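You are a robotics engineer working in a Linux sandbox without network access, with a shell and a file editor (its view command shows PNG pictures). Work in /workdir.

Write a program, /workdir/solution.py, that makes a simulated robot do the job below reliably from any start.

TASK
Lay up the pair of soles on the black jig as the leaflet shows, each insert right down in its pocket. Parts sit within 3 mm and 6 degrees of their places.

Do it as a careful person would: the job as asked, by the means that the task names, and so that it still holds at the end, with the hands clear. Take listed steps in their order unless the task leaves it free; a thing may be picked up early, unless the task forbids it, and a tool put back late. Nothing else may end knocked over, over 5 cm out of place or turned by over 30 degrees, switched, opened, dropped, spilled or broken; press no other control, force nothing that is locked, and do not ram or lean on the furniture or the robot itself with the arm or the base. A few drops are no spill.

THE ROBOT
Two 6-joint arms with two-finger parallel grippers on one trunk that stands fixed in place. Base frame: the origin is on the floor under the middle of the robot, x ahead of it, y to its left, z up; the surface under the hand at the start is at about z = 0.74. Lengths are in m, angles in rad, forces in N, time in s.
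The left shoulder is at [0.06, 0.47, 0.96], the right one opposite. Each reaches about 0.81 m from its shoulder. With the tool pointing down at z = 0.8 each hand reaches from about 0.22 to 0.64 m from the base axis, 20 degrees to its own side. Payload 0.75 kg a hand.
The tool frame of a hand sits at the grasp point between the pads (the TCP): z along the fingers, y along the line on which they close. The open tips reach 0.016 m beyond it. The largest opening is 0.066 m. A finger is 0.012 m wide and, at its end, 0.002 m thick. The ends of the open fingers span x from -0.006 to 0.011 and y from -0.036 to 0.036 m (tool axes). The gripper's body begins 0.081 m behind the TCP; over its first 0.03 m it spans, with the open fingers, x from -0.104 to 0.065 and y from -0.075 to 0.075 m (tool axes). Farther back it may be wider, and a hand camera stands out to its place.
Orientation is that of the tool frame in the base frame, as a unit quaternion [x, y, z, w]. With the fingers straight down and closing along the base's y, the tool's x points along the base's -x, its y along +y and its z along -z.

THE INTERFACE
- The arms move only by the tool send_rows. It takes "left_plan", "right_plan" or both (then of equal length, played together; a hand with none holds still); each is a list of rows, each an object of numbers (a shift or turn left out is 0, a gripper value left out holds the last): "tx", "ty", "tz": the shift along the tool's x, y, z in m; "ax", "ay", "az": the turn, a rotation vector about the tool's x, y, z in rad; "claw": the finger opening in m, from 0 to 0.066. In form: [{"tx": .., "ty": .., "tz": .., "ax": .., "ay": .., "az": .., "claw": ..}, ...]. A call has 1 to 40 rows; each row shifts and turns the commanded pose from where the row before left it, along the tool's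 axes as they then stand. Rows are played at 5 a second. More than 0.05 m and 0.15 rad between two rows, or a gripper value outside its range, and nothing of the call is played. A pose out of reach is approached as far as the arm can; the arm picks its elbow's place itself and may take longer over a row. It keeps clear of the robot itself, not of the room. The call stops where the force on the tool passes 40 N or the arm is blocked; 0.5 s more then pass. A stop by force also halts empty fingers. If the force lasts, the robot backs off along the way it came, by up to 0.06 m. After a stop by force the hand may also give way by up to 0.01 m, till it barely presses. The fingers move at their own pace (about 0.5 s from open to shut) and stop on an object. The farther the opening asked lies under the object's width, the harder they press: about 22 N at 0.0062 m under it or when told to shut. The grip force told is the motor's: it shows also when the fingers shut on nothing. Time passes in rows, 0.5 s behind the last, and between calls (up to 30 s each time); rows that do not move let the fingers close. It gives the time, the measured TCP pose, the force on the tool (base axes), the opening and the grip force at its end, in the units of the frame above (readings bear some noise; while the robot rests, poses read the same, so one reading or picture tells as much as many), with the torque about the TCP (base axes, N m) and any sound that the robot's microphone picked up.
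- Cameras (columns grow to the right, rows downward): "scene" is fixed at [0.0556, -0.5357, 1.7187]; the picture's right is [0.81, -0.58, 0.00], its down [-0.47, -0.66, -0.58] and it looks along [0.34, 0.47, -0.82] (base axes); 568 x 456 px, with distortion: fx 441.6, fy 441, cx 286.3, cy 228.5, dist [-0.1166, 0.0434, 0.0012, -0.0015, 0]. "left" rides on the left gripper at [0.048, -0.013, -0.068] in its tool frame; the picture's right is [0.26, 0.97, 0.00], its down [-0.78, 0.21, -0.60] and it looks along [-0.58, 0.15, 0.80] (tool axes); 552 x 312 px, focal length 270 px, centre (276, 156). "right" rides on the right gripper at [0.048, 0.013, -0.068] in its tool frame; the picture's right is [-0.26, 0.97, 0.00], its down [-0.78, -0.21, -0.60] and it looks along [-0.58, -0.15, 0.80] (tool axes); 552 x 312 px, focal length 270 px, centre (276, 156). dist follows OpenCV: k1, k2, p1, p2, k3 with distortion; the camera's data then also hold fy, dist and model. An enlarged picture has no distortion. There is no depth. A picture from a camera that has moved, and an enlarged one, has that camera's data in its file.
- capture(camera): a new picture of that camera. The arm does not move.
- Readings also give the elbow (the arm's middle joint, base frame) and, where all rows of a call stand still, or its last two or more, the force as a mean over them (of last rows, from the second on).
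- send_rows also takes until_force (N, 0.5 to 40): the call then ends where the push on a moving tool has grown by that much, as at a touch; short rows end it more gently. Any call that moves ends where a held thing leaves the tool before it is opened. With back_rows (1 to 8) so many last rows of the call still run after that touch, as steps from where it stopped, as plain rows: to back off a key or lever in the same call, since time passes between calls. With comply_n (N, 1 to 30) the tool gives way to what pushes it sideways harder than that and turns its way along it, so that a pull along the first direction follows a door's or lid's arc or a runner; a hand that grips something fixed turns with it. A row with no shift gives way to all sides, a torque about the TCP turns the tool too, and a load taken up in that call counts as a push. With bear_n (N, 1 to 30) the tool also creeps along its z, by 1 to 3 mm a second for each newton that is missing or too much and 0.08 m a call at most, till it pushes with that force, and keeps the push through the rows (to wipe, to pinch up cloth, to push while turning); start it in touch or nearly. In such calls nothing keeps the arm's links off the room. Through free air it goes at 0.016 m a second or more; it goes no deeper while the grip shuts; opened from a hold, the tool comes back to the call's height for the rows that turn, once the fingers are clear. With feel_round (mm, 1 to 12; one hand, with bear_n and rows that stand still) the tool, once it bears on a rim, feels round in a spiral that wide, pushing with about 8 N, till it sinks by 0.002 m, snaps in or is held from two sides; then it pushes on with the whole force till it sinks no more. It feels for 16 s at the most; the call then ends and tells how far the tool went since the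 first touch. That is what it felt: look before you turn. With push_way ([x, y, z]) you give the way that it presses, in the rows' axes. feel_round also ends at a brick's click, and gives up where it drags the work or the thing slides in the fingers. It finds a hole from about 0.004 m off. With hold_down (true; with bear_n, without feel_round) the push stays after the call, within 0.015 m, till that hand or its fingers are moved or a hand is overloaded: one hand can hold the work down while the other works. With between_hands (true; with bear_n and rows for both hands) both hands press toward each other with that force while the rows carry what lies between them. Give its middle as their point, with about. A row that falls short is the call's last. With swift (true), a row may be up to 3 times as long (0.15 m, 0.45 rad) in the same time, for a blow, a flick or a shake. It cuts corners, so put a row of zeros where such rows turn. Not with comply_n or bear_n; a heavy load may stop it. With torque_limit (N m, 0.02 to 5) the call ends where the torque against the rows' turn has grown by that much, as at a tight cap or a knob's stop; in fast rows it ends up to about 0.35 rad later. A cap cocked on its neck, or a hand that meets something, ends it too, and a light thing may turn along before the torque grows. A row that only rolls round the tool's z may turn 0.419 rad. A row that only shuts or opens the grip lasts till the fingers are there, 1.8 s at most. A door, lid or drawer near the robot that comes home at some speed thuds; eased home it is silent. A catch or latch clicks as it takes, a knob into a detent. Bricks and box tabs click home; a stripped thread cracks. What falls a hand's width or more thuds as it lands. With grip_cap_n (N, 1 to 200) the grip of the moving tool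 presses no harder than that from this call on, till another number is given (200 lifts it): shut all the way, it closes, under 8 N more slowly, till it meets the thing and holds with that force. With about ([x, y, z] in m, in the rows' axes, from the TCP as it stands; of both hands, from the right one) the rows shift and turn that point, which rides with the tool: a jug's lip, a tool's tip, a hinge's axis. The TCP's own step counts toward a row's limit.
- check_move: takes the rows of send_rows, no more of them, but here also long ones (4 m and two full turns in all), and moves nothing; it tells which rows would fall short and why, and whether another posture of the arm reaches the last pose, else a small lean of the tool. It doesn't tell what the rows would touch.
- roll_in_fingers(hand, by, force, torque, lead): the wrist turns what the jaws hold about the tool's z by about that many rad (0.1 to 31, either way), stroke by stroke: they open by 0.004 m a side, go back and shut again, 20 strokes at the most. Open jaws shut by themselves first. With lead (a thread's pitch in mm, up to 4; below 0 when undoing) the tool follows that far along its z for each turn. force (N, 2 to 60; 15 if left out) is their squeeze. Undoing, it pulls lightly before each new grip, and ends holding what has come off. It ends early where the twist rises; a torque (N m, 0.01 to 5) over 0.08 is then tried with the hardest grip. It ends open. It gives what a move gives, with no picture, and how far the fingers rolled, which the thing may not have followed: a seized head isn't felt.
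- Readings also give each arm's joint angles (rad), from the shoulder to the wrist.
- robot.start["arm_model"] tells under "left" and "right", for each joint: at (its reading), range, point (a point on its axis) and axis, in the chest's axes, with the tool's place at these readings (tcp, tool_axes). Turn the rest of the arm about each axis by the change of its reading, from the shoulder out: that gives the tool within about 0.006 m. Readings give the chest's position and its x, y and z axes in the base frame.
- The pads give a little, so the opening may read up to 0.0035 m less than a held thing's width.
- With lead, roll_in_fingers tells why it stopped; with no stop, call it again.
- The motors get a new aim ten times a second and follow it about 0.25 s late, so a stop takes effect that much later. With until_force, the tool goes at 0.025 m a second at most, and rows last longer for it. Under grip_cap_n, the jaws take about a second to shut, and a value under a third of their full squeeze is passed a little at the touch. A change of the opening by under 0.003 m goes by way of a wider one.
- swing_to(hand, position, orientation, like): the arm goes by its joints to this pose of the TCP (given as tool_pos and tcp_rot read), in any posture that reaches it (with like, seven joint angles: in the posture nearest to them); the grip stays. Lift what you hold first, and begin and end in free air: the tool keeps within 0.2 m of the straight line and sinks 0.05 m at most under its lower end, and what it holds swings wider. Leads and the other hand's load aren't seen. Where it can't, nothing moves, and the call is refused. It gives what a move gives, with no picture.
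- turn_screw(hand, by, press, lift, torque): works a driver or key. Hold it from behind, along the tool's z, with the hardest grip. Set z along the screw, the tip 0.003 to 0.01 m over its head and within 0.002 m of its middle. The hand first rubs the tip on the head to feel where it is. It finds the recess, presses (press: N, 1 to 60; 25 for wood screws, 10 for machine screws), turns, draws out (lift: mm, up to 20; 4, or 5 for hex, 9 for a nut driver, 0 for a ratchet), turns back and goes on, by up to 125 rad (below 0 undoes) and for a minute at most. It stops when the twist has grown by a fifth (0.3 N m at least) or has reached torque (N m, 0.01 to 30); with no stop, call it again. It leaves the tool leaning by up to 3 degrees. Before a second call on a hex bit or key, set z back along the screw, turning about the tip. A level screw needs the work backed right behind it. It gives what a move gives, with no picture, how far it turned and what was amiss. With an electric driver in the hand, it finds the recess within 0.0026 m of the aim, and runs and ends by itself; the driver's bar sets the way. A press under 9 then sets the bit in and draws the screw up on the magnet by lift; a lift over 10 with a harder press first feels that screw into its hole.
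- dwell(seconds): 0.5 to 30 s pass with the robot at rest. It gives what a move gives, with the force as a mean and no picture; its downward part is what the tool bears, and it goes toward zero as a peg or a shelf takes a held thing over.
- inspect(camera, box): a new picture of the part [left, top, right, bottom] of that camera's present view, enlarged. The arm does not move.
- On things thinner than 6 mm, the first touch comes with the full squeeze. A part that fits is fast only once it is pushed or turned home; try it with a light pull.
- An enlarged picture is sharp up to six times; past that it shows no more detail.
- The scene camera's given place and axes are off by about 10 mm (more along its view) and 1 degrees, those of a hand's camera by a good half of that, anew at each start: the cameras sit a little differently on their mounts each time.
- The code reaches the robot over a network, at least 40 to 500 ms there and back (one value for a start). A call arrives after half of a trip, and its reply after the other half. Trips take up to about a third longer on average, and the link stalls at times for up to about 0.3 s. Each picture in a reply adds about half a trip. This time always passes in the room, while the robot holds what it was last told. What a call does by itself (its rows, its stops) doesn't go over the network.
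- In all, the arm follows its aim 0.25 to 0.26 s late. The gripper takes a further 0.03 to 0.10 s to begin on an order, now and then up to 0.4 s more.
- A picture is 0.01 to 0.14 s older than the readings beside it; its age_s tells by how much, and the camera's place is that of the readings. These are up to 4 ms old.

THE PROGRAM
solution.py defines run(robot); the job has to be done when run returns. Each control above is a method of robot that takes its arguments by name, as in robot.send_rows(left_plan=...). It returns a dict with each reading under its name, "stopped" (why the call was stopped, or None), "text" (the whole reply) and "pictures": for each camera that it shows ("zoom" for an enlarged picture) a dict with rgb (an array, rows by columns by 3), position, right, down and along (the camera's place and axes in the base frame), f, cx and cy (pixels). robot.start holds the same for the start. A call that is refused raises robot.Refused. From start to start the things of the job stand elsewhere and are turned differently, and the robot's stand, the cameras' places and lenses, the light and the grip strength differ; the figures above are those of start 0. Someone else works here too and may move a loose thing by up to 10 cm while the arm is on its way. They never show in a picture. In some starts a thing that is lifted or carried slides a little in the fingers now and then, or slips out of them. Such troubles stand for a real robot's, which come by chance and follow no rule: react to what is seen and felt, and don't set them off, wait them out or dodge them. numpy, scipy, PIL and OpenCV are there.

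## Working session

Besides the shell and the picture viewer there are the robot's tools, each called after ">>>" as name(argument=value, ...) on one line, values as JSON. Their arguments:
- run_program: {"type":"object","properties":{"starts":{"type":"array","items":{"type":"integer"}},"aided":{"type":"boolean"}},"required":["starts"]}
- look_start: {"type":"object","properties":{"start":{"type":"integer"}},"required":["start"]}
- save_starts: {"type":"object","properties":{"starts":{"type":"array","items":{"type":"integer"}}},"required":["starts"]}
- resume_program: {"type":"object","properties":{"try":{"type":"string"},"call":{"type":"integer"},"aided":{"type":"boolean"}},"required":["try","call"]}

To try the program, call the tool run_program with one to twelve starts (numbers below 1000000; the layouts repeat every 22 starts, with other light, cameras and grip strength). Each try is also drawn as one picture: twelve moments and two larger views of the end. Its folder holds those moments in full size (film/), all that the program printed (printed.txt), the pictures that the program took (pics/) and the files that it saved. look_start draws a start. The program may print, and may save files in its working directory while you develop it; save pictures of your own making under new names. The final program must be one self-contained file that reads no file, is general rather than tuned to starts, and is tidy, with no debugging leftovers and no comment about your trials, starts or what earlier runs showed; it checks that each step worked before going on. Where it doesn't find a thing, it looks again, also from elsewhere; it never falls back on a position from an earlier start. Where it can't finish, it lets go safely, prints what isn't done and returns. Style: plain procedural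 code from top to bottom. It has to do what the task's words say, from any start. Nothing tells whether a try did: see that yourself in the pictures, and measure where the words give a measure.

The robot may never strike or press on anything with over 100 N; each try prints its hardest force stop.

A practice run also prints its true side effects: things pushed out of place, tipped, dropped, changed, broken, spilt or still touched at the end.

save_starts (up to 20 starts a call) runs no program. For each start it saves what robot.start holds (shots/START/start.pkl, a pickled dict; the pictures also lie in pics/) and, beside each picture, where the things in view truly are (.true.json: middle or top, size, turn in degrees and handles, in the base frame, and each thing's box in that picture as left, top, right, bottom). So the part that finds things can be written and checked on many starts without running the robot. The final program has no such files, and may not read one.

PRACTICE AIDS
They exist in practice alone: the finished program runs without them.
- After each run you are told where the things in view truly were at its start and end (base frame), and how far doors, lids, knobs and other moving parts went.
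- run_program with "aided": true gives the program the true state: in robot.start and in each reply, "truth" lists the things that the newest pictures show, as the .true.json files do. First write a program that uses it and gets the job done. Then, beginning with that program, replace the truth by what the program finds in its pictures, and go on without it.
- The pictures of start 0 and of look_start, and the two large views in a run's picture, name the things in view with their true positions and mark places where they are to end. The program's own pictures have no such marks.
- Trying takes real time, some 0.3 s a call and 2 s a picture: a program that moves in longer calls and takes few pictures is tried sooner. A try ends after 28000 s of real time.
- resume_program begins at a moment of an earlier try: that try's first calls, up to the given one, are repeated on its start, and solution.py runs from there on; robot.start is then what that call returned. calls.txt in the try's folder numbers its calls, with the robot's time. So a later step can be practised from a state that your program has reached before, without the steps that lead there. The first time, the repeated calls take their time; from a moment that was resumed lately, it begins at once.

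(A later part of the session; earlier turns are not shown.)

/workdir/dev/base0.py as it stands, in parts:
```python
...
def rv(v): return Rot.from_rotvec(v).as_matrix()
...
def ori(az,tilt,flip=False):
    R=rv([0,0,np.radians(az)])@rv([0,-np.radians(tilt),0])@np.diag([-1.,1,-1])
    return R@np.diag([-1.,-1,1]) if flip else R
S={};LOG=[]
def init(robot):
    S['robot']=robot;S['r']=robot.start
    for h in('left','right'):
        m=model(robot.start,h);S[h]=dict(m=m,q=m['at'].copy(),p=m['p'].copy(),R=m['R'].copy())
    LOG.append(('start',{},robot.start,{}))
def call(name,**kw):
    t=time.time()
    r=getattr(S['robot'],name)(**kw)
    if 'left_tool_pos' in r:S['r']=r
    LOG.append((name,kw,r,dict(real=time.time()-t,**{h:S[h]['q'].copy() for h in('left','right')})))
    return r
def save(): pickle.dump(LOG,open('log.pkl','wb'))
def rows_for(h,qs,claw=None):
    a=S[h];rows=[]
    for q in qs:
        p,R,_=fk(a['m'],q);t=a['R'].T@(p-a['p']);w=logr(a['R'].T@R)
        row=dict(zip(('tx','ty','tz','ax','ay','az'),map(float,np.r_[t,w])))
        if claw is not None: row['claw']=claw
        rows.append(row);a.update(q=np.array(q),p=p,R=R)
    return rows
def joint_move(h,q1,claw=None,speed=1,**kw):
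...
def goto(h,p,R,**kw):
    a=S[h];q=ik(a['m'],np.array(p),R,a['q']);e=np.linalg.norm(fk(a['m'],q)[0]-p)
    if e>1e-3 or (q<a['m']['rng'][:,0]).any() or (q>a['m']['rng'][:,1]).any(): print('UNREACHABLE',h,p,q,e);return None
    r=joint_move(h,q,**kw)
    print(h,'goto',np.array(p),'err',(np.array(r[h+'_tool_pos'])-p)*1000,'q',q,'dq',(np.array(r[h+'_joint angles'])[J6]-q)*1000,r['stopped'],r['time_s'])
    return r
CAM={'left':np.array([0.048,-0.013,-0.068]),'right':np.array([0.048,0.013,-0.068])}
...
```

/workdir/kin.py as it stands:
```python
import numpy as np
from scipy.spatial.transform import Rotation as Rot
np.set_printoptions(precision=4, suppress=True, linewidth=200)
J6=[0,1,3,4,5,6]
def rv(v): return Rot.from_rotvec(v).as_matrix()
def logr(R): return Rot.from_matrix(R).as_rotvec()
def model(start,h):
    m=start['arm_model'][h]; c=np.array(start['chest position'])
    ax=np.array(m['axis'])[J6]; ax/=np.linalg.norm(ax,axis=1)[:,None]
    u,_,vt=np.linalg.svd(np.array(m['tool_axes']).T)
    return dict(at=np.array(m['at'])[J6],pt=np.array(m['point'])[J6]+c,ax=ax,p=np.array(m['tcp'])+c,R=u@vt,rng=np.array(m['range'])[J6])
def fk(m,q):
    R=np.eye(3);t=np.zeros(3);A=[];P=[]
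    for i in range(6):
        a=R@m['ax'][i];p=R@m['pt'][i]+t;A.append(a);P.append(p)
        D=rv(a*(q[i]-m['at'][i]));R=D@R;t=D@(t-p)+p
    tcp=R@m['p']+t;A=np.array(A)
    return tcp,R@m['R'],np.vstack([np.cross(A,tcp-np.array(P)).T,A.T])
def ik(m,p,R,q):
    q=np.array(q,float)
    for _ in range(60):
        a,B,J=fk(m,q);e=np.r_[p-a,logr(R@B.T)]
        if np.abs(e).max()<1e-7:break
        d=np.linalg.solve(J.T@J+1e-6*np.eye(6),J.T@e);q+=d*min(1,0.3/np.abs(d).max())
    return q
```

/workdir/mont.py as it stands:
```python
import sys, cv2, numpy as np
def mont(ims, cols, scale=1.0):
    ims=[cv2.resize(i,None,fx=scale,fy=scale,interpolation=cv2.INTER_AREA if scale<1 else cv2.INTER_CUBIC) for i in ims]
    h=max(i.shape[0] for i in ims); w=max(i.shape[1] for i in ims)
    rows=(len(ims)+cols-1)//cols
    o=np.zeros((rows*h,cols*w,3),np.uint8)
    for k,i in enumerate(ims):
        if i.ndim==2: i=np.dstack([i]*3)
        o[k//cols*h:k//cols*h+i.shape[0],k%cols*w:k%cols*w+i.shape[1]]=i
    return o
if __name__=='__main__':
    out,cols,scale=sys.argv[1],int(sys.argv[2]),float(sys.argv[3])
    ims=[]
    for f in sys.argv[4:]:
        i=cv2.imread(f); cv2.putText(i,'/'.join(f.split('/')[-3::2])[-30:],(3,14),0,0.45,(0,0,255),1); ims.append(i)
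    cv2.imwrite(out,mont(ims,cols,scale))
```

```bash
cd /workdir; d=runs/004_start0; python3 - <<'EOF'
import pickle
L=pickle.load(open('/workdir/runs/004_start0/log.pkl','rb'))
for i in (17,20,23): print(i,L[i][0],L[i][1],'\n',[l for l in L[i][2]['text'].split('\n') if not l.startswith(('right','chest'))])
EOF
python3 mont.py tmp/a.png 3 1 $d/pics/004_scene.png $d/pics/005_zoom.png $d/pics/0{08,11,14,17,21,24}_left.png $d/pics/0{30,33,36,40}_right.png
```

```text
17 send_rows {'left_plan': [{'tx': -0.03382048227725732, 'ty': 0.016549686280087825, 'tz': -0.01792060805573818, 'ax': 0.003316182297756768, 'ay': -0.012588601596071815, 'az': -0.0029091342822495933}, {'tx': -0.033673107739577726, 'ty': 0.012213312949386424, 'tz': -0.018297874166305784, 'ax': 0.0032466091456997887, 'ay': -0.007095028819066669, 'az': -0.0014103890571802006}, {'tx': -0.03302357103818974, 'ty': 0.008061022556421008, 'tz': -0.01854531597807646, 'ax': 0.0021815732388713823, 'ay': -0.0018275287159199513, 'az': -0.00017533165364978882}, {'tx': -0.03191721942347773, 'ty': 0.004155509031370803, 'tz': -0.01866546003470279, 'ax': 0.00018188237279636812, 'ay': 0.003052274834346912, 'az': 0.0008085763890579246}, {'tx': -0.03040756561425644, 'ty': 0.000549349719188241, 'tz': -0.01866188859037425, 'ax': -0.002666118679899783, 'ay': 0.007396499915029171, 'az': 0.0015558365081498084}, {'tx': -0.028554096295762214, 'ty': -0.0027160309121067434, 'tz': -0.01853913501633396, 'ax': -0.00625355647849189, 'ay': 0.011074906825663606, 'az': 0.002082683178603196}]} 
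 ['time_s: 17.9', 'left_tool_pos: [0.3486, 0.1063, 0.7908]', 'left_tcp_rot: [0.951, 0.009, 0.31, -0.002]', 'left_ft_force: [8.0, -11.0, -9.4]', 'left_torque: [-0.18, 0.22, 0.16]', 'left_width: 0.0658', 'left_grip_force: 0.1', 'left_joint angles: [1.134, 0.564, 0.0, 1.88, -1.014, 0.686, -1.183]', 'left_elbow: [0.1501, 0.2784, 1.1845]', "left joints allow a turn about the tool's z of: [1.745, -4.189]"]
20 send_rows {'left_plan': [{'tx': -0.004950026576206986, 'ty': 0.025074688372391463, 'tz': -0.0018849949928809262, 'ax': -0.07521525306102966, 'ay': -0.011738010954237158, 'az': 0.10566072210000557}, {'tx': -0.0026087120468341507, 'ty': 0.025485149042621506, 'tz': -0.0013000592673527902, 'ax': -0.07621067297663936, 'ay': -0.003954696126502707, 'az': 0.10634606016976726}, {'tx': -0.00023146463556179725, 'ty': 0.025638446322671867, 'tz': -0.0007147539147519572, 'ax': -0.07639397169847682, 'ay': 0.0038741025104765737, 'az': 0.10699676873244879}, {'tx': 0.0021498354367258344, 'ty': 0.02553246712426848, 'tz': -0.00013246266983998496, 'ax': -0.07577042663665658, 'ay': 0.01166676375903583, 'az': 0.10761081187529736}]} 
 ['time_s: 19.2', 'left_tool_pos: [0.3487, 0.0879, 0.7952]', 'left_tcp_rot: [0.95, -0.059, 0.305, 0.011]', 'left_ft_force: [1.0, 7.7, 0.5]', 'left_torque: [0.28, -0.43, 0.15]', 'left_width: 0.0658', 'left_grip_force: 0.1', 'left_joint angles: [1.134, 0.562, 0.0, 1.855, -1.005, 0.634, -1.323]', 'left_elbow: [0.1508, 0.282, 1.1815]', "left hand out of reach, approached as far as the arm can: row 2 (row 2: the arm would meet the robot's body; short by 0.022 m and 0.122 rad)", "left joints allow a turn about the tool's z of: [1.745, -0.175]"]
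23 send_rows {'left_plan': [{'tx': 0.021045933551483754, 'ty': -0.03862743685747742, 'tz': -0.010841692701287525, 'ax': 0.06189928876145914, 'ay': -0.0038241394157126985, 'az': -0.03360985367277481}, {'tx': 0.01766422897625596, 'ty': -0.0389675632272795, 'tz': -0.010390373965719733, 'ax': 0.05896671578222413, 'ay': -0.011245278665051737, 'az': -0.033073089501032535}, {'tx': 0.014261485400189785, 'ty': -0.038935617610094196, 'tz': -0.010027867196616186, 'ax': 0.055039916146550086, 'ay': -0.018130751359570648, 'az': -0.03243766054468786}, {'tx': 0.010873442145003784, 'ty': -0.03853957412284335, 'tz': -0.009747962444999649, 'ax': 0.05019669003738422, 'ay': -0.024363711765861388, 'az': -0.031690210172539715}, {'tx': 0.007534709585800552, 'ty': -0.037789764066789765, 'tz': -0.009541847764155757, 'ax': 0.04452952961673312, 'ay': -0.029835959405113476, 'az': -0.030815003761435148}, {'tx': 0.0042790146137870475, 'ty': -0.0366987003872617, 'tz': -0.009398373857262846, 'ax': 0.03814513200738937, 'ay': -0.03444981386141743, 'az': -0.029794360144986327}, {'tx': 0.0011394549732550183, 'ty': -0.03528108317928308, 'tz': -0.009304389597198627, 'ax': 0.031163657313293465, 'ay': -0.03812011681007652, 'az': -0.028609142138960295}, {'tx': -0.0018513011904959862, 'ty': -0.03355398203951877, 'tz': -0.009245138324177553, 'ax': 0.023717665187574878, 'ay': -0.04077632279892919, 'az': -0.027239295991429532}, {'tx': -0.004660931521007464, 'ty': -0.03153717193539192, 'tz': -0.009204703112604597, 'ax': 0.015950670447619424, 'ay': -0.04236461929452806, 'az': -0.02566442852185953}, {'tx': -0.007257544264035065, 'ty': -0.029253581268492132, 'tz': -0.009166487859045587, 'ax': 0.008015270906957713, 'ay': -0.042849997053603144, 'az': -0.023864409852473834}, {'tx': -0.009609971600885102, 'ty': -0.026729795388442796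, 'tz': -0.009113720109066118, 'ax': 7.081853531553083e-05, 'ay': -0.0422181754186882, 'az': -0.021819989013972016}, {'tx': -0.011688294277862913, 'ty': -0.02399654725498957, 'tz': -0.009029961028517025, 'ax': -0.007719372476137131, 'ay': -0.040477274972111385, 'az': -0.01951340933804402}, {'tx': -0.01346460017569693, 'ty': -0.021089120298314324, 'tz': -0.008899607837166926, 'ax': -0.015191261231466986, 'ay': -0.03765912323090591, 'az': -0.01692901043815558}, {'tx': -0.01491395768892075, 'ty': -0.018047587520046194, 'tz': -0.008708374349502165, 'ax': -0.022183711621519196, 'ay': -0.03382007858266145, 'az': -0.014053803729340932}, {'tx': -0.016015562902508357, 'ty': -0.014916815864158947, 'tz': -0.008443735987217224, 'ax': -0.028542443436599875, 'ay': -0.02904126398811957, 'az': -0.01087800884391244}, {'tx': -0.016753999155141114, 'ty': -0.011746175814943005, 'tz': -0.008095326709160161, 'ax': -0.03412419897133114, 'ay': -0.02342811529160326, 'az': -0.007395538955283406}, {'tx': -0.017120530215260114, 'ty': -0.008588912583434147, 'tz': -0.007655276707790986, 'ax': -0.038800995847046854, 'ay': -0.017109169085109528, 'az': -0.0036044239133558582}]} 
 ['time_s: 23.7', 'left_tool_pos: [0.1621, 0.4812, 0.9995]', 'left_tcp_rot: [0.979, 0.186, 0.086, -0.009]', 'left_ft_force: [3.6, -0.8, 4.2]', 'left_torque: [0.09, -0.27, 0.03]', 'left_width: 0.0658', 'left_grip_force: 0.0', 'left_joint angles: [-0.016, -1.042, 0.0, 2.501, -0.047, 1.515, -2.784]', 'left_elbow: [-0.1682, 0.4646, 1.1653]', "left joints allow a turn about the tool's z of: [0.175, -5.76]"]
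```

View /workdir/tmp/a.png

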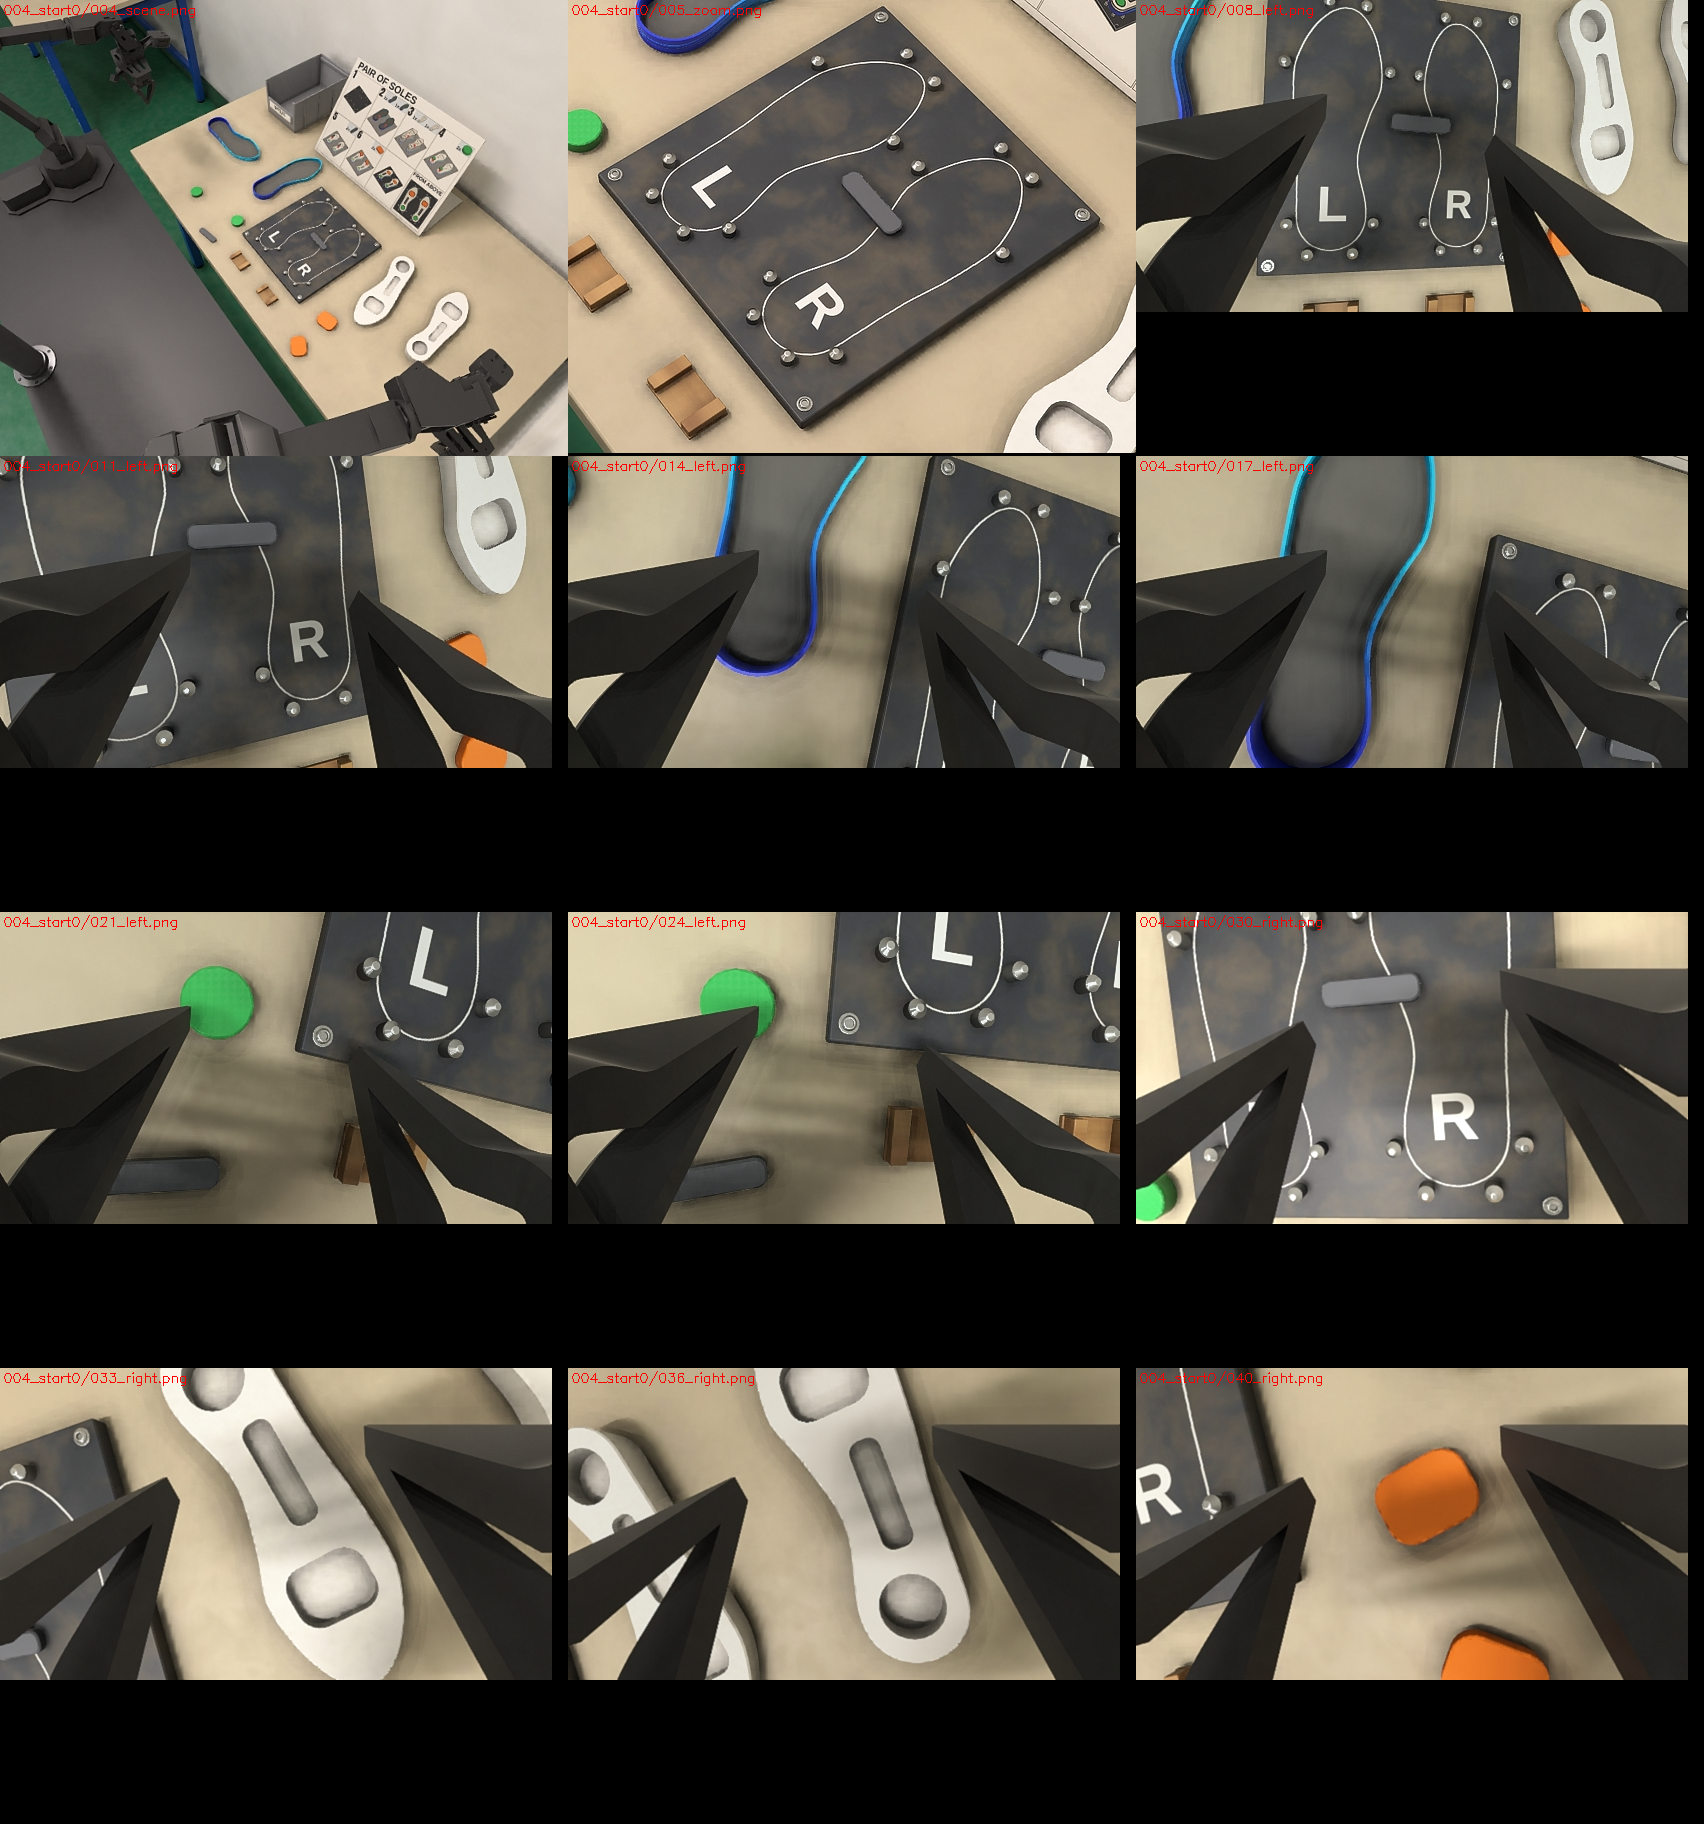

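```bash
cd /workdir; d=runs/004_start0; python3 mont.py tmp/a.png 3 1 $d/pics/0{12,15,18,22,25,31,34,37,41}_zoom.png
```

```text
(no output)
```

View /workdir/tmp/a.png

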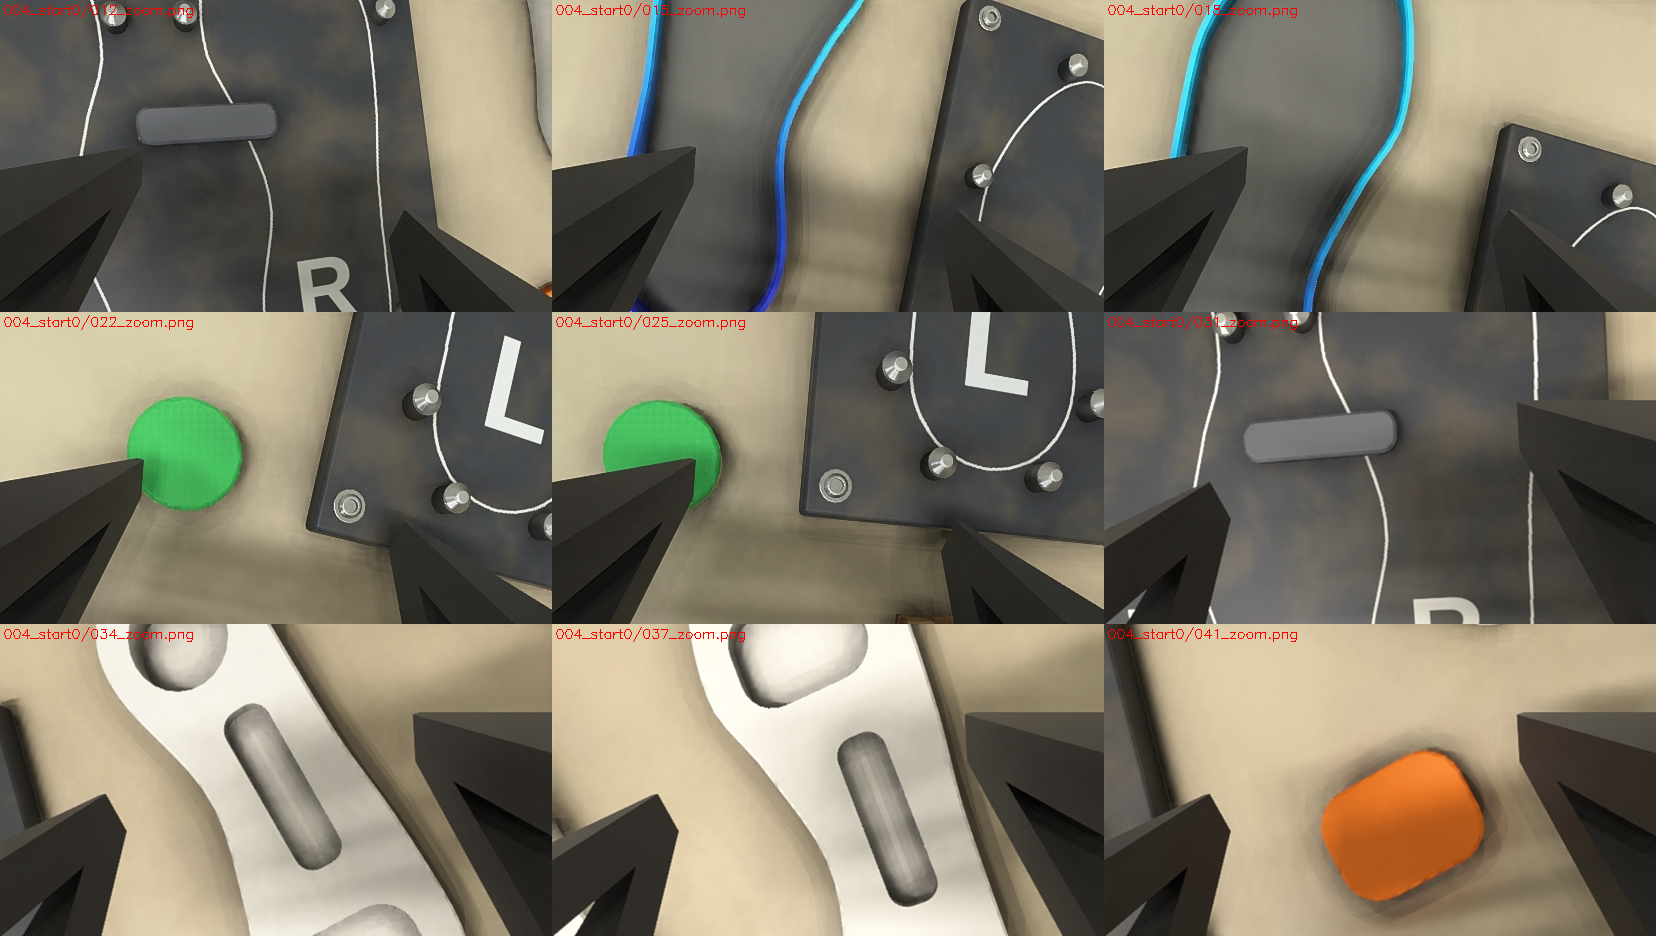

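```bash
cd /workdir
python3 - <<'EOF'
import pickle,re,json
from kin import *
L=pickle.load(open('runs/004_start0/log.pkl','rb'))
s=L[0][2]
for h in('left','right'):
  m=model(s,h)
  for i,l in enumerate(L):
    if l[0]!='send_rows' or h+'_plan' not in l[1] or (h=='left' and i>=20):continue
    r=l[2];qa=np.array(r[h+'_joint angles'])[J6]
    p,R,J=fk(m,qa);tau=J.T@np.r_[r[h+'_ft_force'],r[h+'_torque']]
    print(h,(l[3][h]-qa)*1000,tau)
m=model(s,'left')
p=m['p']+m['R']@np.array([-0.1,-0.1,0.1]);R=m['R'];q=m['at']
X=[];Y=[]
for l in open('runs/003_start0/printed.txt'):
    mm=re.match(r'(go|dw|t[xyz])(-?1)? t (\S+) \[(.*?)\] \[(.*?)\] \[(.*?)\] \[(.*?)\]',l)
    if not mm: continue
    if mm[2]: p=p+R[:,'xyz'.index(mm[1][1])]*0.002*int(mm[2])
    q=ik(m,p,R,q); qa=np.array(eval(mm[7]))[J6]
    X.append(q-qa);Y.append(fk(m,qa)[2][:3].T@np.array(eval(mm[6])))
X=np.array(X);Y=np.array(Y)
for j in range(6): print(j,np.polyfit(X[:,j],Y[:,j],1),np.corrcoef(X[:,j],Y[:,j])[0,1])
print({k:v for k,v in L[3][2].items() if k not in('pictures','truth')})
print(s['arm_model']['left'])
EOF
```

```text
left [  2.8181 -13.6344   8.2453  -8.8941   0.7582   7.0168] [-0.083  -0.2424 -2.9712 -0.1262 -1.4686  0.0018]
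left [ -3.3348  -4.8959   9.6769  -8.5993 -17.5539   1.8368] [-1.2201  1.1308  4.3377  0.5377  3.6632  0.0766]
left [ -1.4798  -2.0207  24.1611  -8.1183 -13.0396   1.6835] [ 0.681  -2.2552 -1.6731 -0.0392 -0.5075  0.0884]
left [  2.0344 -25.7056  17.1482 -13.2746  -0.4997  11.8449] [ 1.1751  1.2419 -3.1393 -0.2325 -2.1684  0.0656]
left [ -0.5627   7.502  -10.548   -0.9286  -1.2305  -1.1677] [-0.8507 -0.0019  3.4855  0.2925  2.3368 -0.0762]
left [ 12.969  -28.4958  23.7277   5.0173   0.3928  -9.8566] [ 0.1011  1.9068 -3.0339 -0.3241 -2.1259  0.2349]
right [  8.7254 -15.7703   3.1623 -16.189   -1.958   13.0138] [-0.0567 -0.0803 -3.2145 -0.0583 -1.5842 -0.0436]
right [  0.2937   5.2507  -1.814  -12.2894  -7.1912   4.0554] [-0.7342 -0.6982  2.2009  0.3409  1.7078  0.084 ]
right [  3.2911 -24.0245  12.7939 -22.0187   0.3086  14.8241] [ 0.9052  1.5526 -2.7586 -0.1196 -1.4351  0.1044]
right [  3.2808 -24.3495  16.104  -74.4575  -6.9004  72.6563] [ 0.6506  2.3257 -1.5088 -0.116  -0.7318 -0.0921]
right [ 1.4749 -5.8432  6.9647 -8.9657  9.5743  8.7286] [ 0.6501  1.3945 -2.1136 -0.302  -1.3019  0.0584]
0 [-27.4429   0.0213] -0.23448780482720977
1 [77.0702  1.0439] 0.35315342892104323
2 [-444.6231    4.9526] -0.7776388204171446
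3 [19.7035  0.0501] 0.1339017738545573
4 [542.1422   4.6598] 0.5052018154850925
5 [-0.0854  0.0005] -0.0707510181185052
{'stopped': None, 'text': 'taken', 'taken': ''}
{'at': [0.89064, 0.20822, 0.0, 1.47341, -0.00017, 1.47777, 0.88663], 'range': [[-3.05433, 3.05433], [-1.81514, 1.22173], [0.0, 0.0], [0.03491, 3.10669], [-3.05433, 3.05433], [-1.8326, 2.19911], [-3.05433, 3.05433]], 'point': [[0.06, 0.47, -0.048], [0.06, 0.47, 0.0], [0.06, 0.47, 0.0], [0.1357, 0.3765, 0.2812], [0.2607, 0.222, 0.2591], [0.3232, 0.1447, 0.248], [0.322, 0.1461, 0.1433]], 'axis': [[0.0, 0.0, -1.0], [0.7774, 0.629, 0.0], [0.0, 0.0, 0.0], [0.7774, 0.629, 0.0], [-0.6251, 0.7727, 0.1106], [0.7775, 0.6289, 0.0002], [0.011, -0.014, 0.9998]], 'slides': [False, False, False, False, False, False, False], 'tcp': [0.3211, 0.1475, 0.0483], 'tool_axes': [[-0.9999, 0.0032, 0.0103], [0.0033, 0.9999, 0.0139], [-0.0102, 0.014, -0.9999]]}
```

```bash
cd /workdir; cat >> dev/base0.py <<'EOF'
AXIS={'left':np.array([-0.58,0.15,0.80]),'right':np.array([-0.58,-0.15,0.80])}
def safe_goto(h,p,R,**kw):
    import copy
    a=S[h];q=ik(a['m'],np.array(p),R,a['q']);e=np.linalg.norm(fk(a['m'],q)[0]-p)
    if e>1e-3 or (q<a['m']['rng'][:,0]+0.03).any() or (q>a['m']['rng'][:,1]-0.03).any() or q[2]<0.6 or q[4]<0.25: return None
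    keep=dict(a);P=[fk(a['m'],a['q']+(q-a['q'])*k/12) for k in range(1,13)]
    if min(x[0][2] for x in P)<0.80: return None
    rows=rows_for(h,[a['q']+(q-a['q'])*k/12 for k in range(1,13)]);a.update(keep)
    t=call('check_move',**{h+'_plan':rows})['text']
    if 'short' in t: print('skip',t);return None
    return joint_move(h,q,**kw)
def look(h,target,d,R,up=0.2,**kw):
    v=AXIS[h]+up*np.array([0.8,0,0.58]);v/=np.linalg.norm(v)
    return safe_goto(h,np.array(target)-R@(v*d+CAM[h]),R,**kw)
EOF
cat dev/base0.py - > solution.py <<'EOF'
def run(robot):
    init(robot)
    rng=np.random.default_rng(1)
    goto('right',[0.30,-0.55,1.0],ori(0,0))
    goto('left',[0.30,0.45,1.0],ori(0,0))
    call('capture',camera='scene')
    T=robot.start['truth']
    for h,sg in(('left',1),('right',-1)):
        n=0
        for k in range(400):
            flip=n>=12
            R=ori(rng.uniform(-50,20)*sg,rng.uniform(10,45) if flip else rng.uniform(-10,20),flip)@rv([rng.uniform(-.2,.2),0,rng.uniform(-.6,.6)])
            tg=[0.48+rng.uniform(-.05,.05),-0.05+rng.uniform(-.04,.04),0.752]
            if look(h,tg,rng.uniform(0.14,0.32),R) is None: continue
            call('capture',camera=h);n+=1
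            if n==26:break
        goto(h,[0.35,0.45*sg,0.98],ori(0,20,True)@rv([0,0,-0.8*sg]))
    save()
EOF
```

```text
(no output)
```

>>> run_program(starts=[0,4])

```text
start 0: the program crashed; ended at 5 s after 3 calls; force stops 0; side effects: none; picture: runs/005_start0/film.png
truly, at the start (base frame, m): left-foot outsole middle [0.561, 0.161, 0.749], turned -1.0 degrees; left-foot midsole middle [0.531, -0.276, 0.752], turned -165.0 degrees; heel cushion middle [0.321, 0.274, 0.746], turned -67.0 degrees; arch shank middle [0.49, -0.068, 0.755], turned 89.0 degrees; forefoot pad middle [0.372, -0.249, 0.744], turned -166.0 degrees; right-foot outsole middle [0.518, 0.391, 0.749], turned -86.0 degrees; right-foot midsole middle [0.571, -0.419, 0.752], turned 7.0 degrees; heel cushion middle [0.359, 0.118, 0.746], turned 68.0 degrees; arch shank middle [0.272, 0.129, 0.743], turned 101.0 degrees; forefoot pad middle [0.282, -0.259, 0.744], turned -33.0 degrees; shank rest middle [0.298, 0.01, 0.745], turned -90.0 degrees
truly, at the end (base frame, m): left-foot outsole middle [0.561, 0.161, 0.749], turned -1.0 degrees; left-foot midsole middle [0.531, -0.276, 0.752], turned -165.0 degrees; heel cushion middle [0.321, 0.274, 0.746], turned -67.0 degrees; arch shank middle [0.49, -0.068, 0.755], turned 89.0 degrees; forefoot pad middle [0.372, -0.249, 0.744], turned -166.0 degrees; right-foot outsole middle [0.518, 0.391, 0.749], turned -86.0 degrees; right-foot midsole middle [0.571, -0.419, 0.752], turned 7.0 degrees; heel cushion middle [0.359, 0.118, 0.746], turned 68.0 degrees; arch shank middle [0.272, 0.129, 0.743], turned 101.0 degrees; forefoot pad middle [0.282, -0.259, 0.744], turned -33.0 degrees
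right goto [ 0.3  -0.55  1.  ] err [ 1.6  0.4 -3.2] q [-0.3213 -0.3278  2.1112 -0.0002  1.359  -0.322 ] dq [ -6.7254  20.7703  -6.1623  14.189    3.958  -11.0138] None 3.0
left goto [0.3  0.45 1.  ] err [ 2.3 -1.6 -1. ] q [ 0.0828 -0.3696  2.1462  0.0001  1.3658  0.082 ] dq [-0.8181 13.6344 -6.2453  8.8941 -0.7582 -7.0168] None 5.3
Traceback (most recent call last):
  File "solution.py", line 89, in run
    T=robot.start['truth']
      ~~~~~~~~~~~^^^^^^^^^
KeyError: 'truth'

start 4: the program crashed; ended at 6 s after 3 calls; force stops 0; side effects: none; picture: runs/005_start4/film.png
truly, at the start (base frame, m): left-foot outsole middle [0.543, 0.173, 0.749], turned 0.0 degrees; left-foot midsole middle [0.568, -0.281, 0.752], turned 170.0 degrees; heel cushion middle [0.366, 0.173, 0.746], turned -118.0 degrees; arch shank middle [0.486, -0.093, 0.755], turned 81.0 degrees; forefoot pad middle [0.323, -0.191, 0.744], turned -100.0 degrees; right-foot outsole middle [0.47, 0.378, 0.749], turned 139.0 degrees; right-foot midsole middle [0.507, -0.477, 0.752], turned -78.0 degrees; heel cushion middle [0.309, 0.297, 0.746], turned -125.0 degrees; arch shank middle [0.4, -0.226, 0.743], turned -84.0 degrees; forefoot pad middle [0.333, -0.342, 0.744], turned 17.0 degrees; shank rest middle [0.348, 0.01, 0.745], turned -90.0 degrees; shank rest middle [0.348, -0.11, 0.745], turned -90.0 degrees
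truly, at the end (base frame, m): left-foot outsole middle [0.543, 0.173, 0.749], turned 0.0 degrees; left-foot midsole middle [0.568, -0.281, 0.752], turned 170.0 degrees; heel cushion middle [0.366, 0.173, 0.746], turned -118.0 degrees; arch shank middle [0.486, -0.093, 0.755], turned 81.0 degrees; forefoot pad middle [0.323, -0.191, 0.744], turned -100.0 degrees; right-foot outsole middle [0.47, 0.378, 0.749], turned 139.0 degrees; right-foot midsole middle [0.507, -0.477, 0.752], turned -78.0 degrees; heel cushion middle [0.309, 0.297, 0.746], turned -125.0 degrees; arch shank middle [0.4, -0.226, 0.743], turned -84.0 degrees; forefoot pad middle [0.333, -0.342, 0.744], turned 17.0 degrees
right goto [ 0.3  -0.55  1.  ] err [ 0.4  2.5 -2.2] q [-0.3223 -0.3277  2.1119 -0.0003  1.3584 -0.3231] dq [ 3.3212  6.746   0.101  10.3213  2.6258 -1.9479] None 2.6
left goto [0.3  0.45 1.  ] err [ 0.9 -2.7 -1.8] q [ 0.0838 -0.3692  2.1465  0.0001  1.3651  0.083 ] dq [-1.7528  8.239  -1.4809 13.939  -2.0761 -2.9639] None 5.7
Traceback (most recent call last):
  File "solution.py", line 89, in run
    T=robot.start['truth']
      ~~~~~~~~~~~^^^^^^^^^
KeyError: 'truth'
```

```bash
cd /workdir; for d in $(ls -d runs/* | tail -2); do echo $d; cat $d/printed.txt | cut -c1-200; ls $d/pics/*.png | wc -l; ls -l --time-style=full-iso $d/solution.py $d/film.png; done ; python3 mont.py tmp/a.png 6 0.5 $(ls $d/pics/*left.png)
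```

```text
runs/005_start0
right goto [ 0.3  -0.55  1.  ] err [ 1.6  0.4 -3.2] q [-0.3213 -0.3278  2.1112 -0.0002  1.359  -0.322 ] dq [ -6.7254  20.7703  -6.1623  14.189    3.958  -11.0138] None 3.0
left goto [0.3  0.45 1.  ] err [ 2.3 -1.6 -1. ] q [ 0.0828 -0.3696  2.1462  0.0001  1.3658  0.082 ] dq [-0.8181 13.6344 -6.2453  8.8941 -0.7582 -7.0168] None 5.3
Traceback (most recent call last):
  File "solution.py", line 89, in run
    T=robot.start['truth']
      ~~~~~~~~~~~^^^^^^^^^
KeyError: 'truth'
4
-rw-r--r-- 1 agent agent 874385 1970-01-01 00:00:00.000000000 +0000 runs/005_start0/film.png
-rw-r--r-- 1 agent agent   4803 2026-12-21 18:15:46.646152954 +0000 runs/005_start0/solution.py
runs/005_start4
right goto [ 0.3  -0.55  1.  ] err [ 0.4  2.5 -2.2] q [-0.3223 -0.3277  2.1119 -0.0003  1.3584 -0.3231] dq [ 3.3212  6.746   0.101  10.3213  2.6258 -1.9479] None 2.6
left goto [0.3  0.45 1.  ] err [ 0.9 -2.7 -1.8] q [ 0.0838 -0.3692  2.1465  0.0001  1.3651  0.083 ] dq [-1.7528  8.239  -1.4809 13.939  -2.0761 -2.9639] None 5.7
Traceback (most recent call last):
  File "solution.py", line 89, in run
    T=robot.start['truth']
      ~~~~~~~~~~~^^^^^^^^^
KeyError: 'truth'
4
-rw-r--r-- 1 agent agent 823523 1970-01-01 00:00:00.000000000 +0000 runs/005_start4/film.png
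-rw-r--r-- 1 agent agent   4803 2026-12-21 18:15:46.167987233 +0000 runs/005_start4/solution.py
```

View /workdir/tmp/a.png

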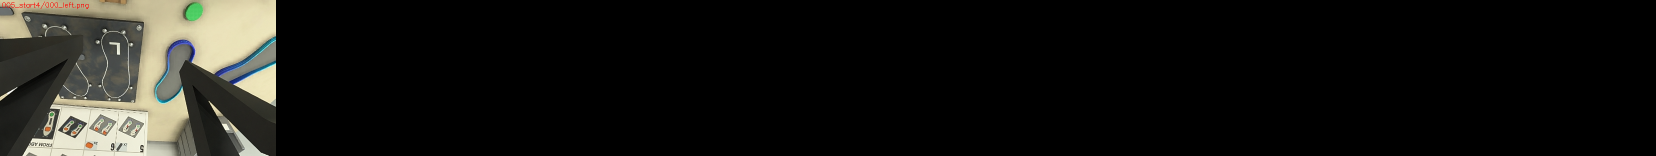

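```bash
cd /workdir; sed -i "/T=robot.start\['truth'\]/d" solution.py
```

```text
(no output)
```

>>> run_program(starts=[0,4,6,7], aided=true)

```text
start 0: the program ran to its end; ended at 119 s after 161 calls; force stops 0; side effects: none; picture: runs/006_start0/film.png
truly, at the start (base frame, m): left-foot outsole middle [0.561, 0.161, 0.749], turned -1.0 degrees; left-foot midsole middle [0.531, -0.276, 0.752], turned -165.0 degrees; heel cushion middle [0.321, 0.274, 0.746], turned -67.0 degrees; arch shank middle [0.49, -0.068, 0.755], turned 89.0 degrees; forefoot pad middle [0.372, -0.249, 0.744], turned -166.0 degrees; right-foot outsole middle [0.518, 0.391, 0.749], turned -86.0 degrees; right-foot midsole middle [0.571, -0.419, 0.752], turned 7.0 degrees; heel cushion middle [0.359, 0.118, 0.746], turned 68.0 degrees; arch shank middle [0.272, 0.129, 0.743], turned 101.0 degrees; forefoot pad middle [0.282, -0.259, 0.744], turned -33.0 degrees; shank rest middle [0.298, 0.01, 0.745], turned -90.0 degrees
truly, at the end (base frame, m): left-foot outsole middle [0.561, 0.161, 0.749], turned -1.0 degrees; left-foot midsole middle [0.531, -0.276, 0.752], turned -165.0 degrees; heel cushion middle [0.321, 0.274, 0.746], turned -67.0 degrees; arch shank middle [0.49, -0.068, 0.755], turned 89.0 degrees; forefoot pad middle [0.372, -0.249, 0.744], turned -166.0 degrees; right-foot outsole middle [0.518, 0.391, 0.749], turned -86.0 degrees; right-foot midsole middle [0.571, -0.419, 0.752], turned 7.0 degrees; heel cushion middle [0.359, 0.118, 0.746], turned 68.0 degrees; arch shank middle [0.272, 0.129, 0.743], turned 101.0 degrees; forefoot pad middle [0.282, -0.259, 0.744], turned -33.0 degrees; shank rest middle [0.298, -0.11, 0.745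], turned -90.0 degrees
right goto [ 0.3  -0.55  1.  ] err [ 1.8  1.  -2.7] q [-0.3213 -0.3278  2.1112 -0.0002  1.359  -0.322 ] dq [ -4.7254  16.7703  -4.1623  14.189    1.958  -11.0138] None 3.0
left goto [0.3  0.45 1.  ] err [ 2.1 -1.5 -0.5] q [ 0.0828 -0.3696  2.1462  0.0001  1.3658  0.082 ] dq [-2.8181 11.6344 -8.2453  9.8941  2.2418 -7.0168] None 5.3
left goto [0.35 0.45 0.98] err [ 1.1 -2.   0.4] q [ 0.0891 -0.4043  2.2845 -0.0391  0.9134 -2.2347] dq [ -2.0948   6.2547  -6.5418  18.1162   2.6272 -13.2728] None 60.3
right goto [ 0.35 -0.45  0.98] err [ 0.8  2.6 -1.3] q [ 0.0909 -0.4042  2.2847 -0.0398  0.9133 -2.2326] dq [ -1.8612   8.1657  -1.653   20.8296  -2.3453 -15.4137] None 119.1

start 4: the program ran to its end; ended at 165 s after 161 calls; force stops 0; side effects: none; picture: runs/006_start4/film.png
truly, at the start (base frame, m): left-foot outsole middle [0.543, 0.173, 0.749], turned 0.0 degrees; left-foot midsole middle [0.568, -0.281, 0.752], turned 170.0 degrees; heel cushion middle [0.366, 0.173, 0.746], turned -118.0 degrees; arch shank middle [0.486, -0.093, 0.755], turned 81.0 degrees; forefoot pad middle [0.323, -0.191, 0.744], turned -100.0 degrees; right-foot outsole middle [0.47, 0.378, 0.749], turned 139.0 degrees; right-foot midsole middle [0.507, -0.477, 0.752], turned -78.0 degrees; heel cushion middle [0.309, 0.297, 0.746], turned -125.0 degrees; arch shank middle [0.4, -0.226, 0.743], turned -84.0 degrees; forefoot pad middle [0.333, -0.342, 0.744], turned 17.0 degrees; shank rest middle [0.348, 0.01, 0.745], turned -90.0 degrees; shank rest middle [0.348, -0.11, 0.745], turned -90.0 degrees
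truly, at the end (base frame, m): left-foot outsole middle [0.543, 0.173, 0.749], turned 0.0 degrees; left-foot midsole middle [0.568, -0.281, 0.752], turned 170.0 degrees; heel cushion middle [0.366, 0.173, 0.746], turned -118.0 degrees; arch shank middle [0.486, -0.093, 0.755], turned 81.0 degrees; forefoot pad middle [0.323, -0.191, 0.744], turned -100.0 degrees; right-foot outsole middle [0.47, 0.378, 0.749], turned 139.0 degrees; right-foot midsole middle [0.507, -0.477, 0.752], turned -78.0 degrees; heel cushion middle [0.309, 0.297, 0.746], turned -125.0 degrees; arch shank middle [0.4, -0.226, 0.743], turned -84.0 degrees; forefoot pad middle [0.333, -0.342, 0.744], turned 17.0 degrees; shank rest middle [0.348, -0.11, 0.745], turned -90.0 degrees
right goto [ 0.3  -0.55  1.  ] err [ 0.6  2.7 -2.7] q [-0.3223 -0.3277  2.1119 -0.0003  1.3584 -0.3231] dq [ 3.3212  8.746   2.101  10.3213  1.6258  5.0521] None 2.5
left goto [0.3  0.45 1.  ] err [ 0.9 -2.3 -1.9] q [ 0.0838 -0.3692  2.1465  0.0001  1.3651  0.083 ] dq [-3.7528  9.239  -1.4809 13.939  -2.0761 -5.9639] None 5.6
left goto [0.35 0.45 0.98] err [ 0.  -1.8 -2.6] q [ 0.0911 -0.4036  2.2845 -0.0402  0.9128 -2.2321] dq [ -9.0893   7.6402   1.5395  26.2339  -4.8306 -20.8562] None 83.6
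right goto [ 0.35 -0.45  0.98] err [ 3.6 -1.2 -0.8] q [ 0.0894 -0.4046  2.2858 -0.0394  0.9126 -2.2343] dq [-16.3638  15.5931  -9.8426  20.4405  -4.5956 -23.6928] None 165.0

start 6: the program ran to its end; ended at 136 s after 161 calls; force stops 0; side effects: none; picture: runs/006_start6/film.png
truly, at the start (base frame, m): left-foot outsole middle [0.468, 0.16, 0.749], turned 0.0 degrees; left-foot midsole middle [0.413, -0.216, 0.752], turned -1.0 degrees; heel cushion middle [0.318, 0.154, 0.746], turned -176.0 degrees; arch shank middle [0.285, 0.07, 0.743], turned 166.0 degrees; forefoot pad middle [0.496, -0.386, 0.744], turned -110.0 degrees; right-foot outsole middle [0.539, 0.291, 0.749], turned 8.0 degrees; right-foot midsole middle [0.4, -0.418, 0.752], turned -94.0 degrees; heel cushion middle [0.314, 0.229, 0.746], turned -92.0 degrees; arch shank middle [0.421, -0.005, 0.755], turned -94.0 degrees; forefoot pad middle [0.304, -0.349, 0.744], turned 99.0 degrees; shank rest middle [0.298, 0.01, 0.745], turned -90.0 degrees; shank rest middle [0.298, -0.11, 0.745], turned -90.0 degrees
truly, at the end (base frame, m): left-foot outsole middle [0.468, 0.16, 0.749], turned 0.0 degrees; left-foot midsole middle [0.413, -0.216, 0.752], turned -1.0 degrees; heel cushion middle [0.318, 0.154, 0.746], turned -176.0 degrees; arch shank middle [0.285, 0.07, 0.743], turned 166.0 degrees; forefoot pad middle [0.496, -0.386, 0.744], turned -110.0 degrees; right-foot outsole middle [0.539, 0.291, 0.749], turned 8.0 degrees; right-foot midsole middle [0.4, -0.418, 0.752], turned -94.0 degrees; heel cushion middle [0.314, 0.229, 0.746], turned -92.0 degrees; arch shank middle [0.421, -0.005, 0.755], turned -94.0 degrees; forefoot pad middle [0.304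, -0.349, 0.744], turned 99.0 degrees; shank rest middle [0.298, -0.11, 0.745], turned -90.0 degrees
right goto [ 0.3  -0.55  1.  ] err [ 1.3  1.  -2. ] q [-0.322  -0.3272  2.1117 -0.0003  1.3579 -0.3227] dq [-0.9838 11.2212 -3.6735  7.2727  3.0913 -2.2996] None 2.1
left goto [0.3  0.45 1.  ] err [ 1.5 -1.3 -1.4] q [ 0.0833 -0.3688  2.1467  0.0001  1.3646  0.0825] dq [-6.2914 12.8276 -4.7022 13.8722  2.4359 -9.5242] None 4.8
left goto [0.35 0.45 0.98] err [ 1.4 -2.9 -2.8] q [ 0.091  -0.4035  2.285  -0.0401  0.9123 -2.2323] dq [  2.0384  14.4583  -4.0271  14.0779   0.7365 -11.707 ] None 68.1
right goto [ 0.35 -0.45  0.98] err [ 2.1  1.2 -0.4] q [ 0.0902 -0.4036  2.2851 -0.0398  0.9123 -2.2332] dq [-3.2443  7.627  -4.0834 11.7654 -4.3358 -5.8282] None 135.7

start 7: the program ran to its end; ended at 153 s after 161 calls; force stops 0; side effects: none; picture: runs/006_start7/film.png
truly, at the start (base frame, m): left-foot outsole middle [0.521, 0.161, 0.749], turned -8.0 degrees; left-foot midsole middle [0.541, -0.236, 0.752], turned -179.0 degrees; heel cushion middle [0.351, 0.093, 0.746], turned -18.0 degrees; arch shank middle [0.624, 0.025, 0.755], turned -85.0 degrees; forefoot pad middle [0.377, -0.224, 0.744], turned -105.0 degrees; right-foot outsole middle [0.538, 0.291, 0.749], turned -171.0 degrees; right-foot midsole middle [0.549, -0.451, 0.752], turned -171.0 degrees; heel cushion middle [0.361, 0.234, 0.746], turned -128.0 degrees; arch shank middle [0.423, -0.326, 0.743], turned -143.0 degrees; forefoot pad middle [0.363, -0.421, 0.744], turned 95.0 degrees; shank rest middle [0.348, 0.01, 0.745], turned -90.0 degrees; shank rest middle [0.348, -0.11, 0.745], turned -90.0 degrees
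truly, at the end (base frame, m): left-foot outsole middle [0.521, 0.161, 0.749], turned -8.0 degrees; left-foot midsole middle [0.541, -0.236, 0.752], turned -179.0 degrees; heel cushion middle [0.351, 0.093, 0.746], turned -18.0 degrees; arch shank middle [0.624, 0.025, 0.755], turned -85.0 degrees; forefoot pad middle [0.377, -0.224, 0.744], turned -105.0 degrees; right-foot outsole middle [0.538, 0.291, 0.749], turned -171.0 degrees; right-foot midsole middle [0.549, -0.451, 0.752], turned -171.0 degrees; heel cushion middle [0.361, 0.234, 0.746], turned -128.0 degrees; arch shank middle [0.423, -0.326, 0.743], turned -143.0 degrees; forefoot pad middle [0.363, -0.421, 0.744], turned 95.0 degrees; shank rest middle [0.348, -0.11, 0.745], turned -90.0 degrees
right goto [ 0.3  -0.55  1.  ] err [ 2.3  0.7 -0.5] q [-0.3206 -0.3272  2.1112 -0.0003  1.3583 -0.3213] dq [-4.3917 11.2335 -8.2129 10.2708  2.655  -8.667 ] None 2.4
left goto [0.3  0.45 1.  ] err [ 1.7 -0.1 -1.4] q [ 0.0822 -0.3684  2.1459  0.0002  1.3648  0.0813] dq [-10.1777   7.4121  -2.901   15.8461  -3.8137 -13.2787] None 5.4
left goto [0.35 0.45 0.98] err [-0.1 -1.6 -3. ] q [ 0.0893 -0.4031  2.2843 -0.0393  0.9125 -2.2344] dq [ -3.329    5.0794   5.7482  18.3021  -6.4575 -16.5596] None 77.5
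right goto [ 0.35 -0.45  0.98] err [1.1 1.4 0.7] q [ 0.0912 -0.4033  2.2844 -0.04    0.9126 -2.2322] dq [-0.184   3.331  -6.436   6.9889  3.3602 -5.8021] None 152.6
```

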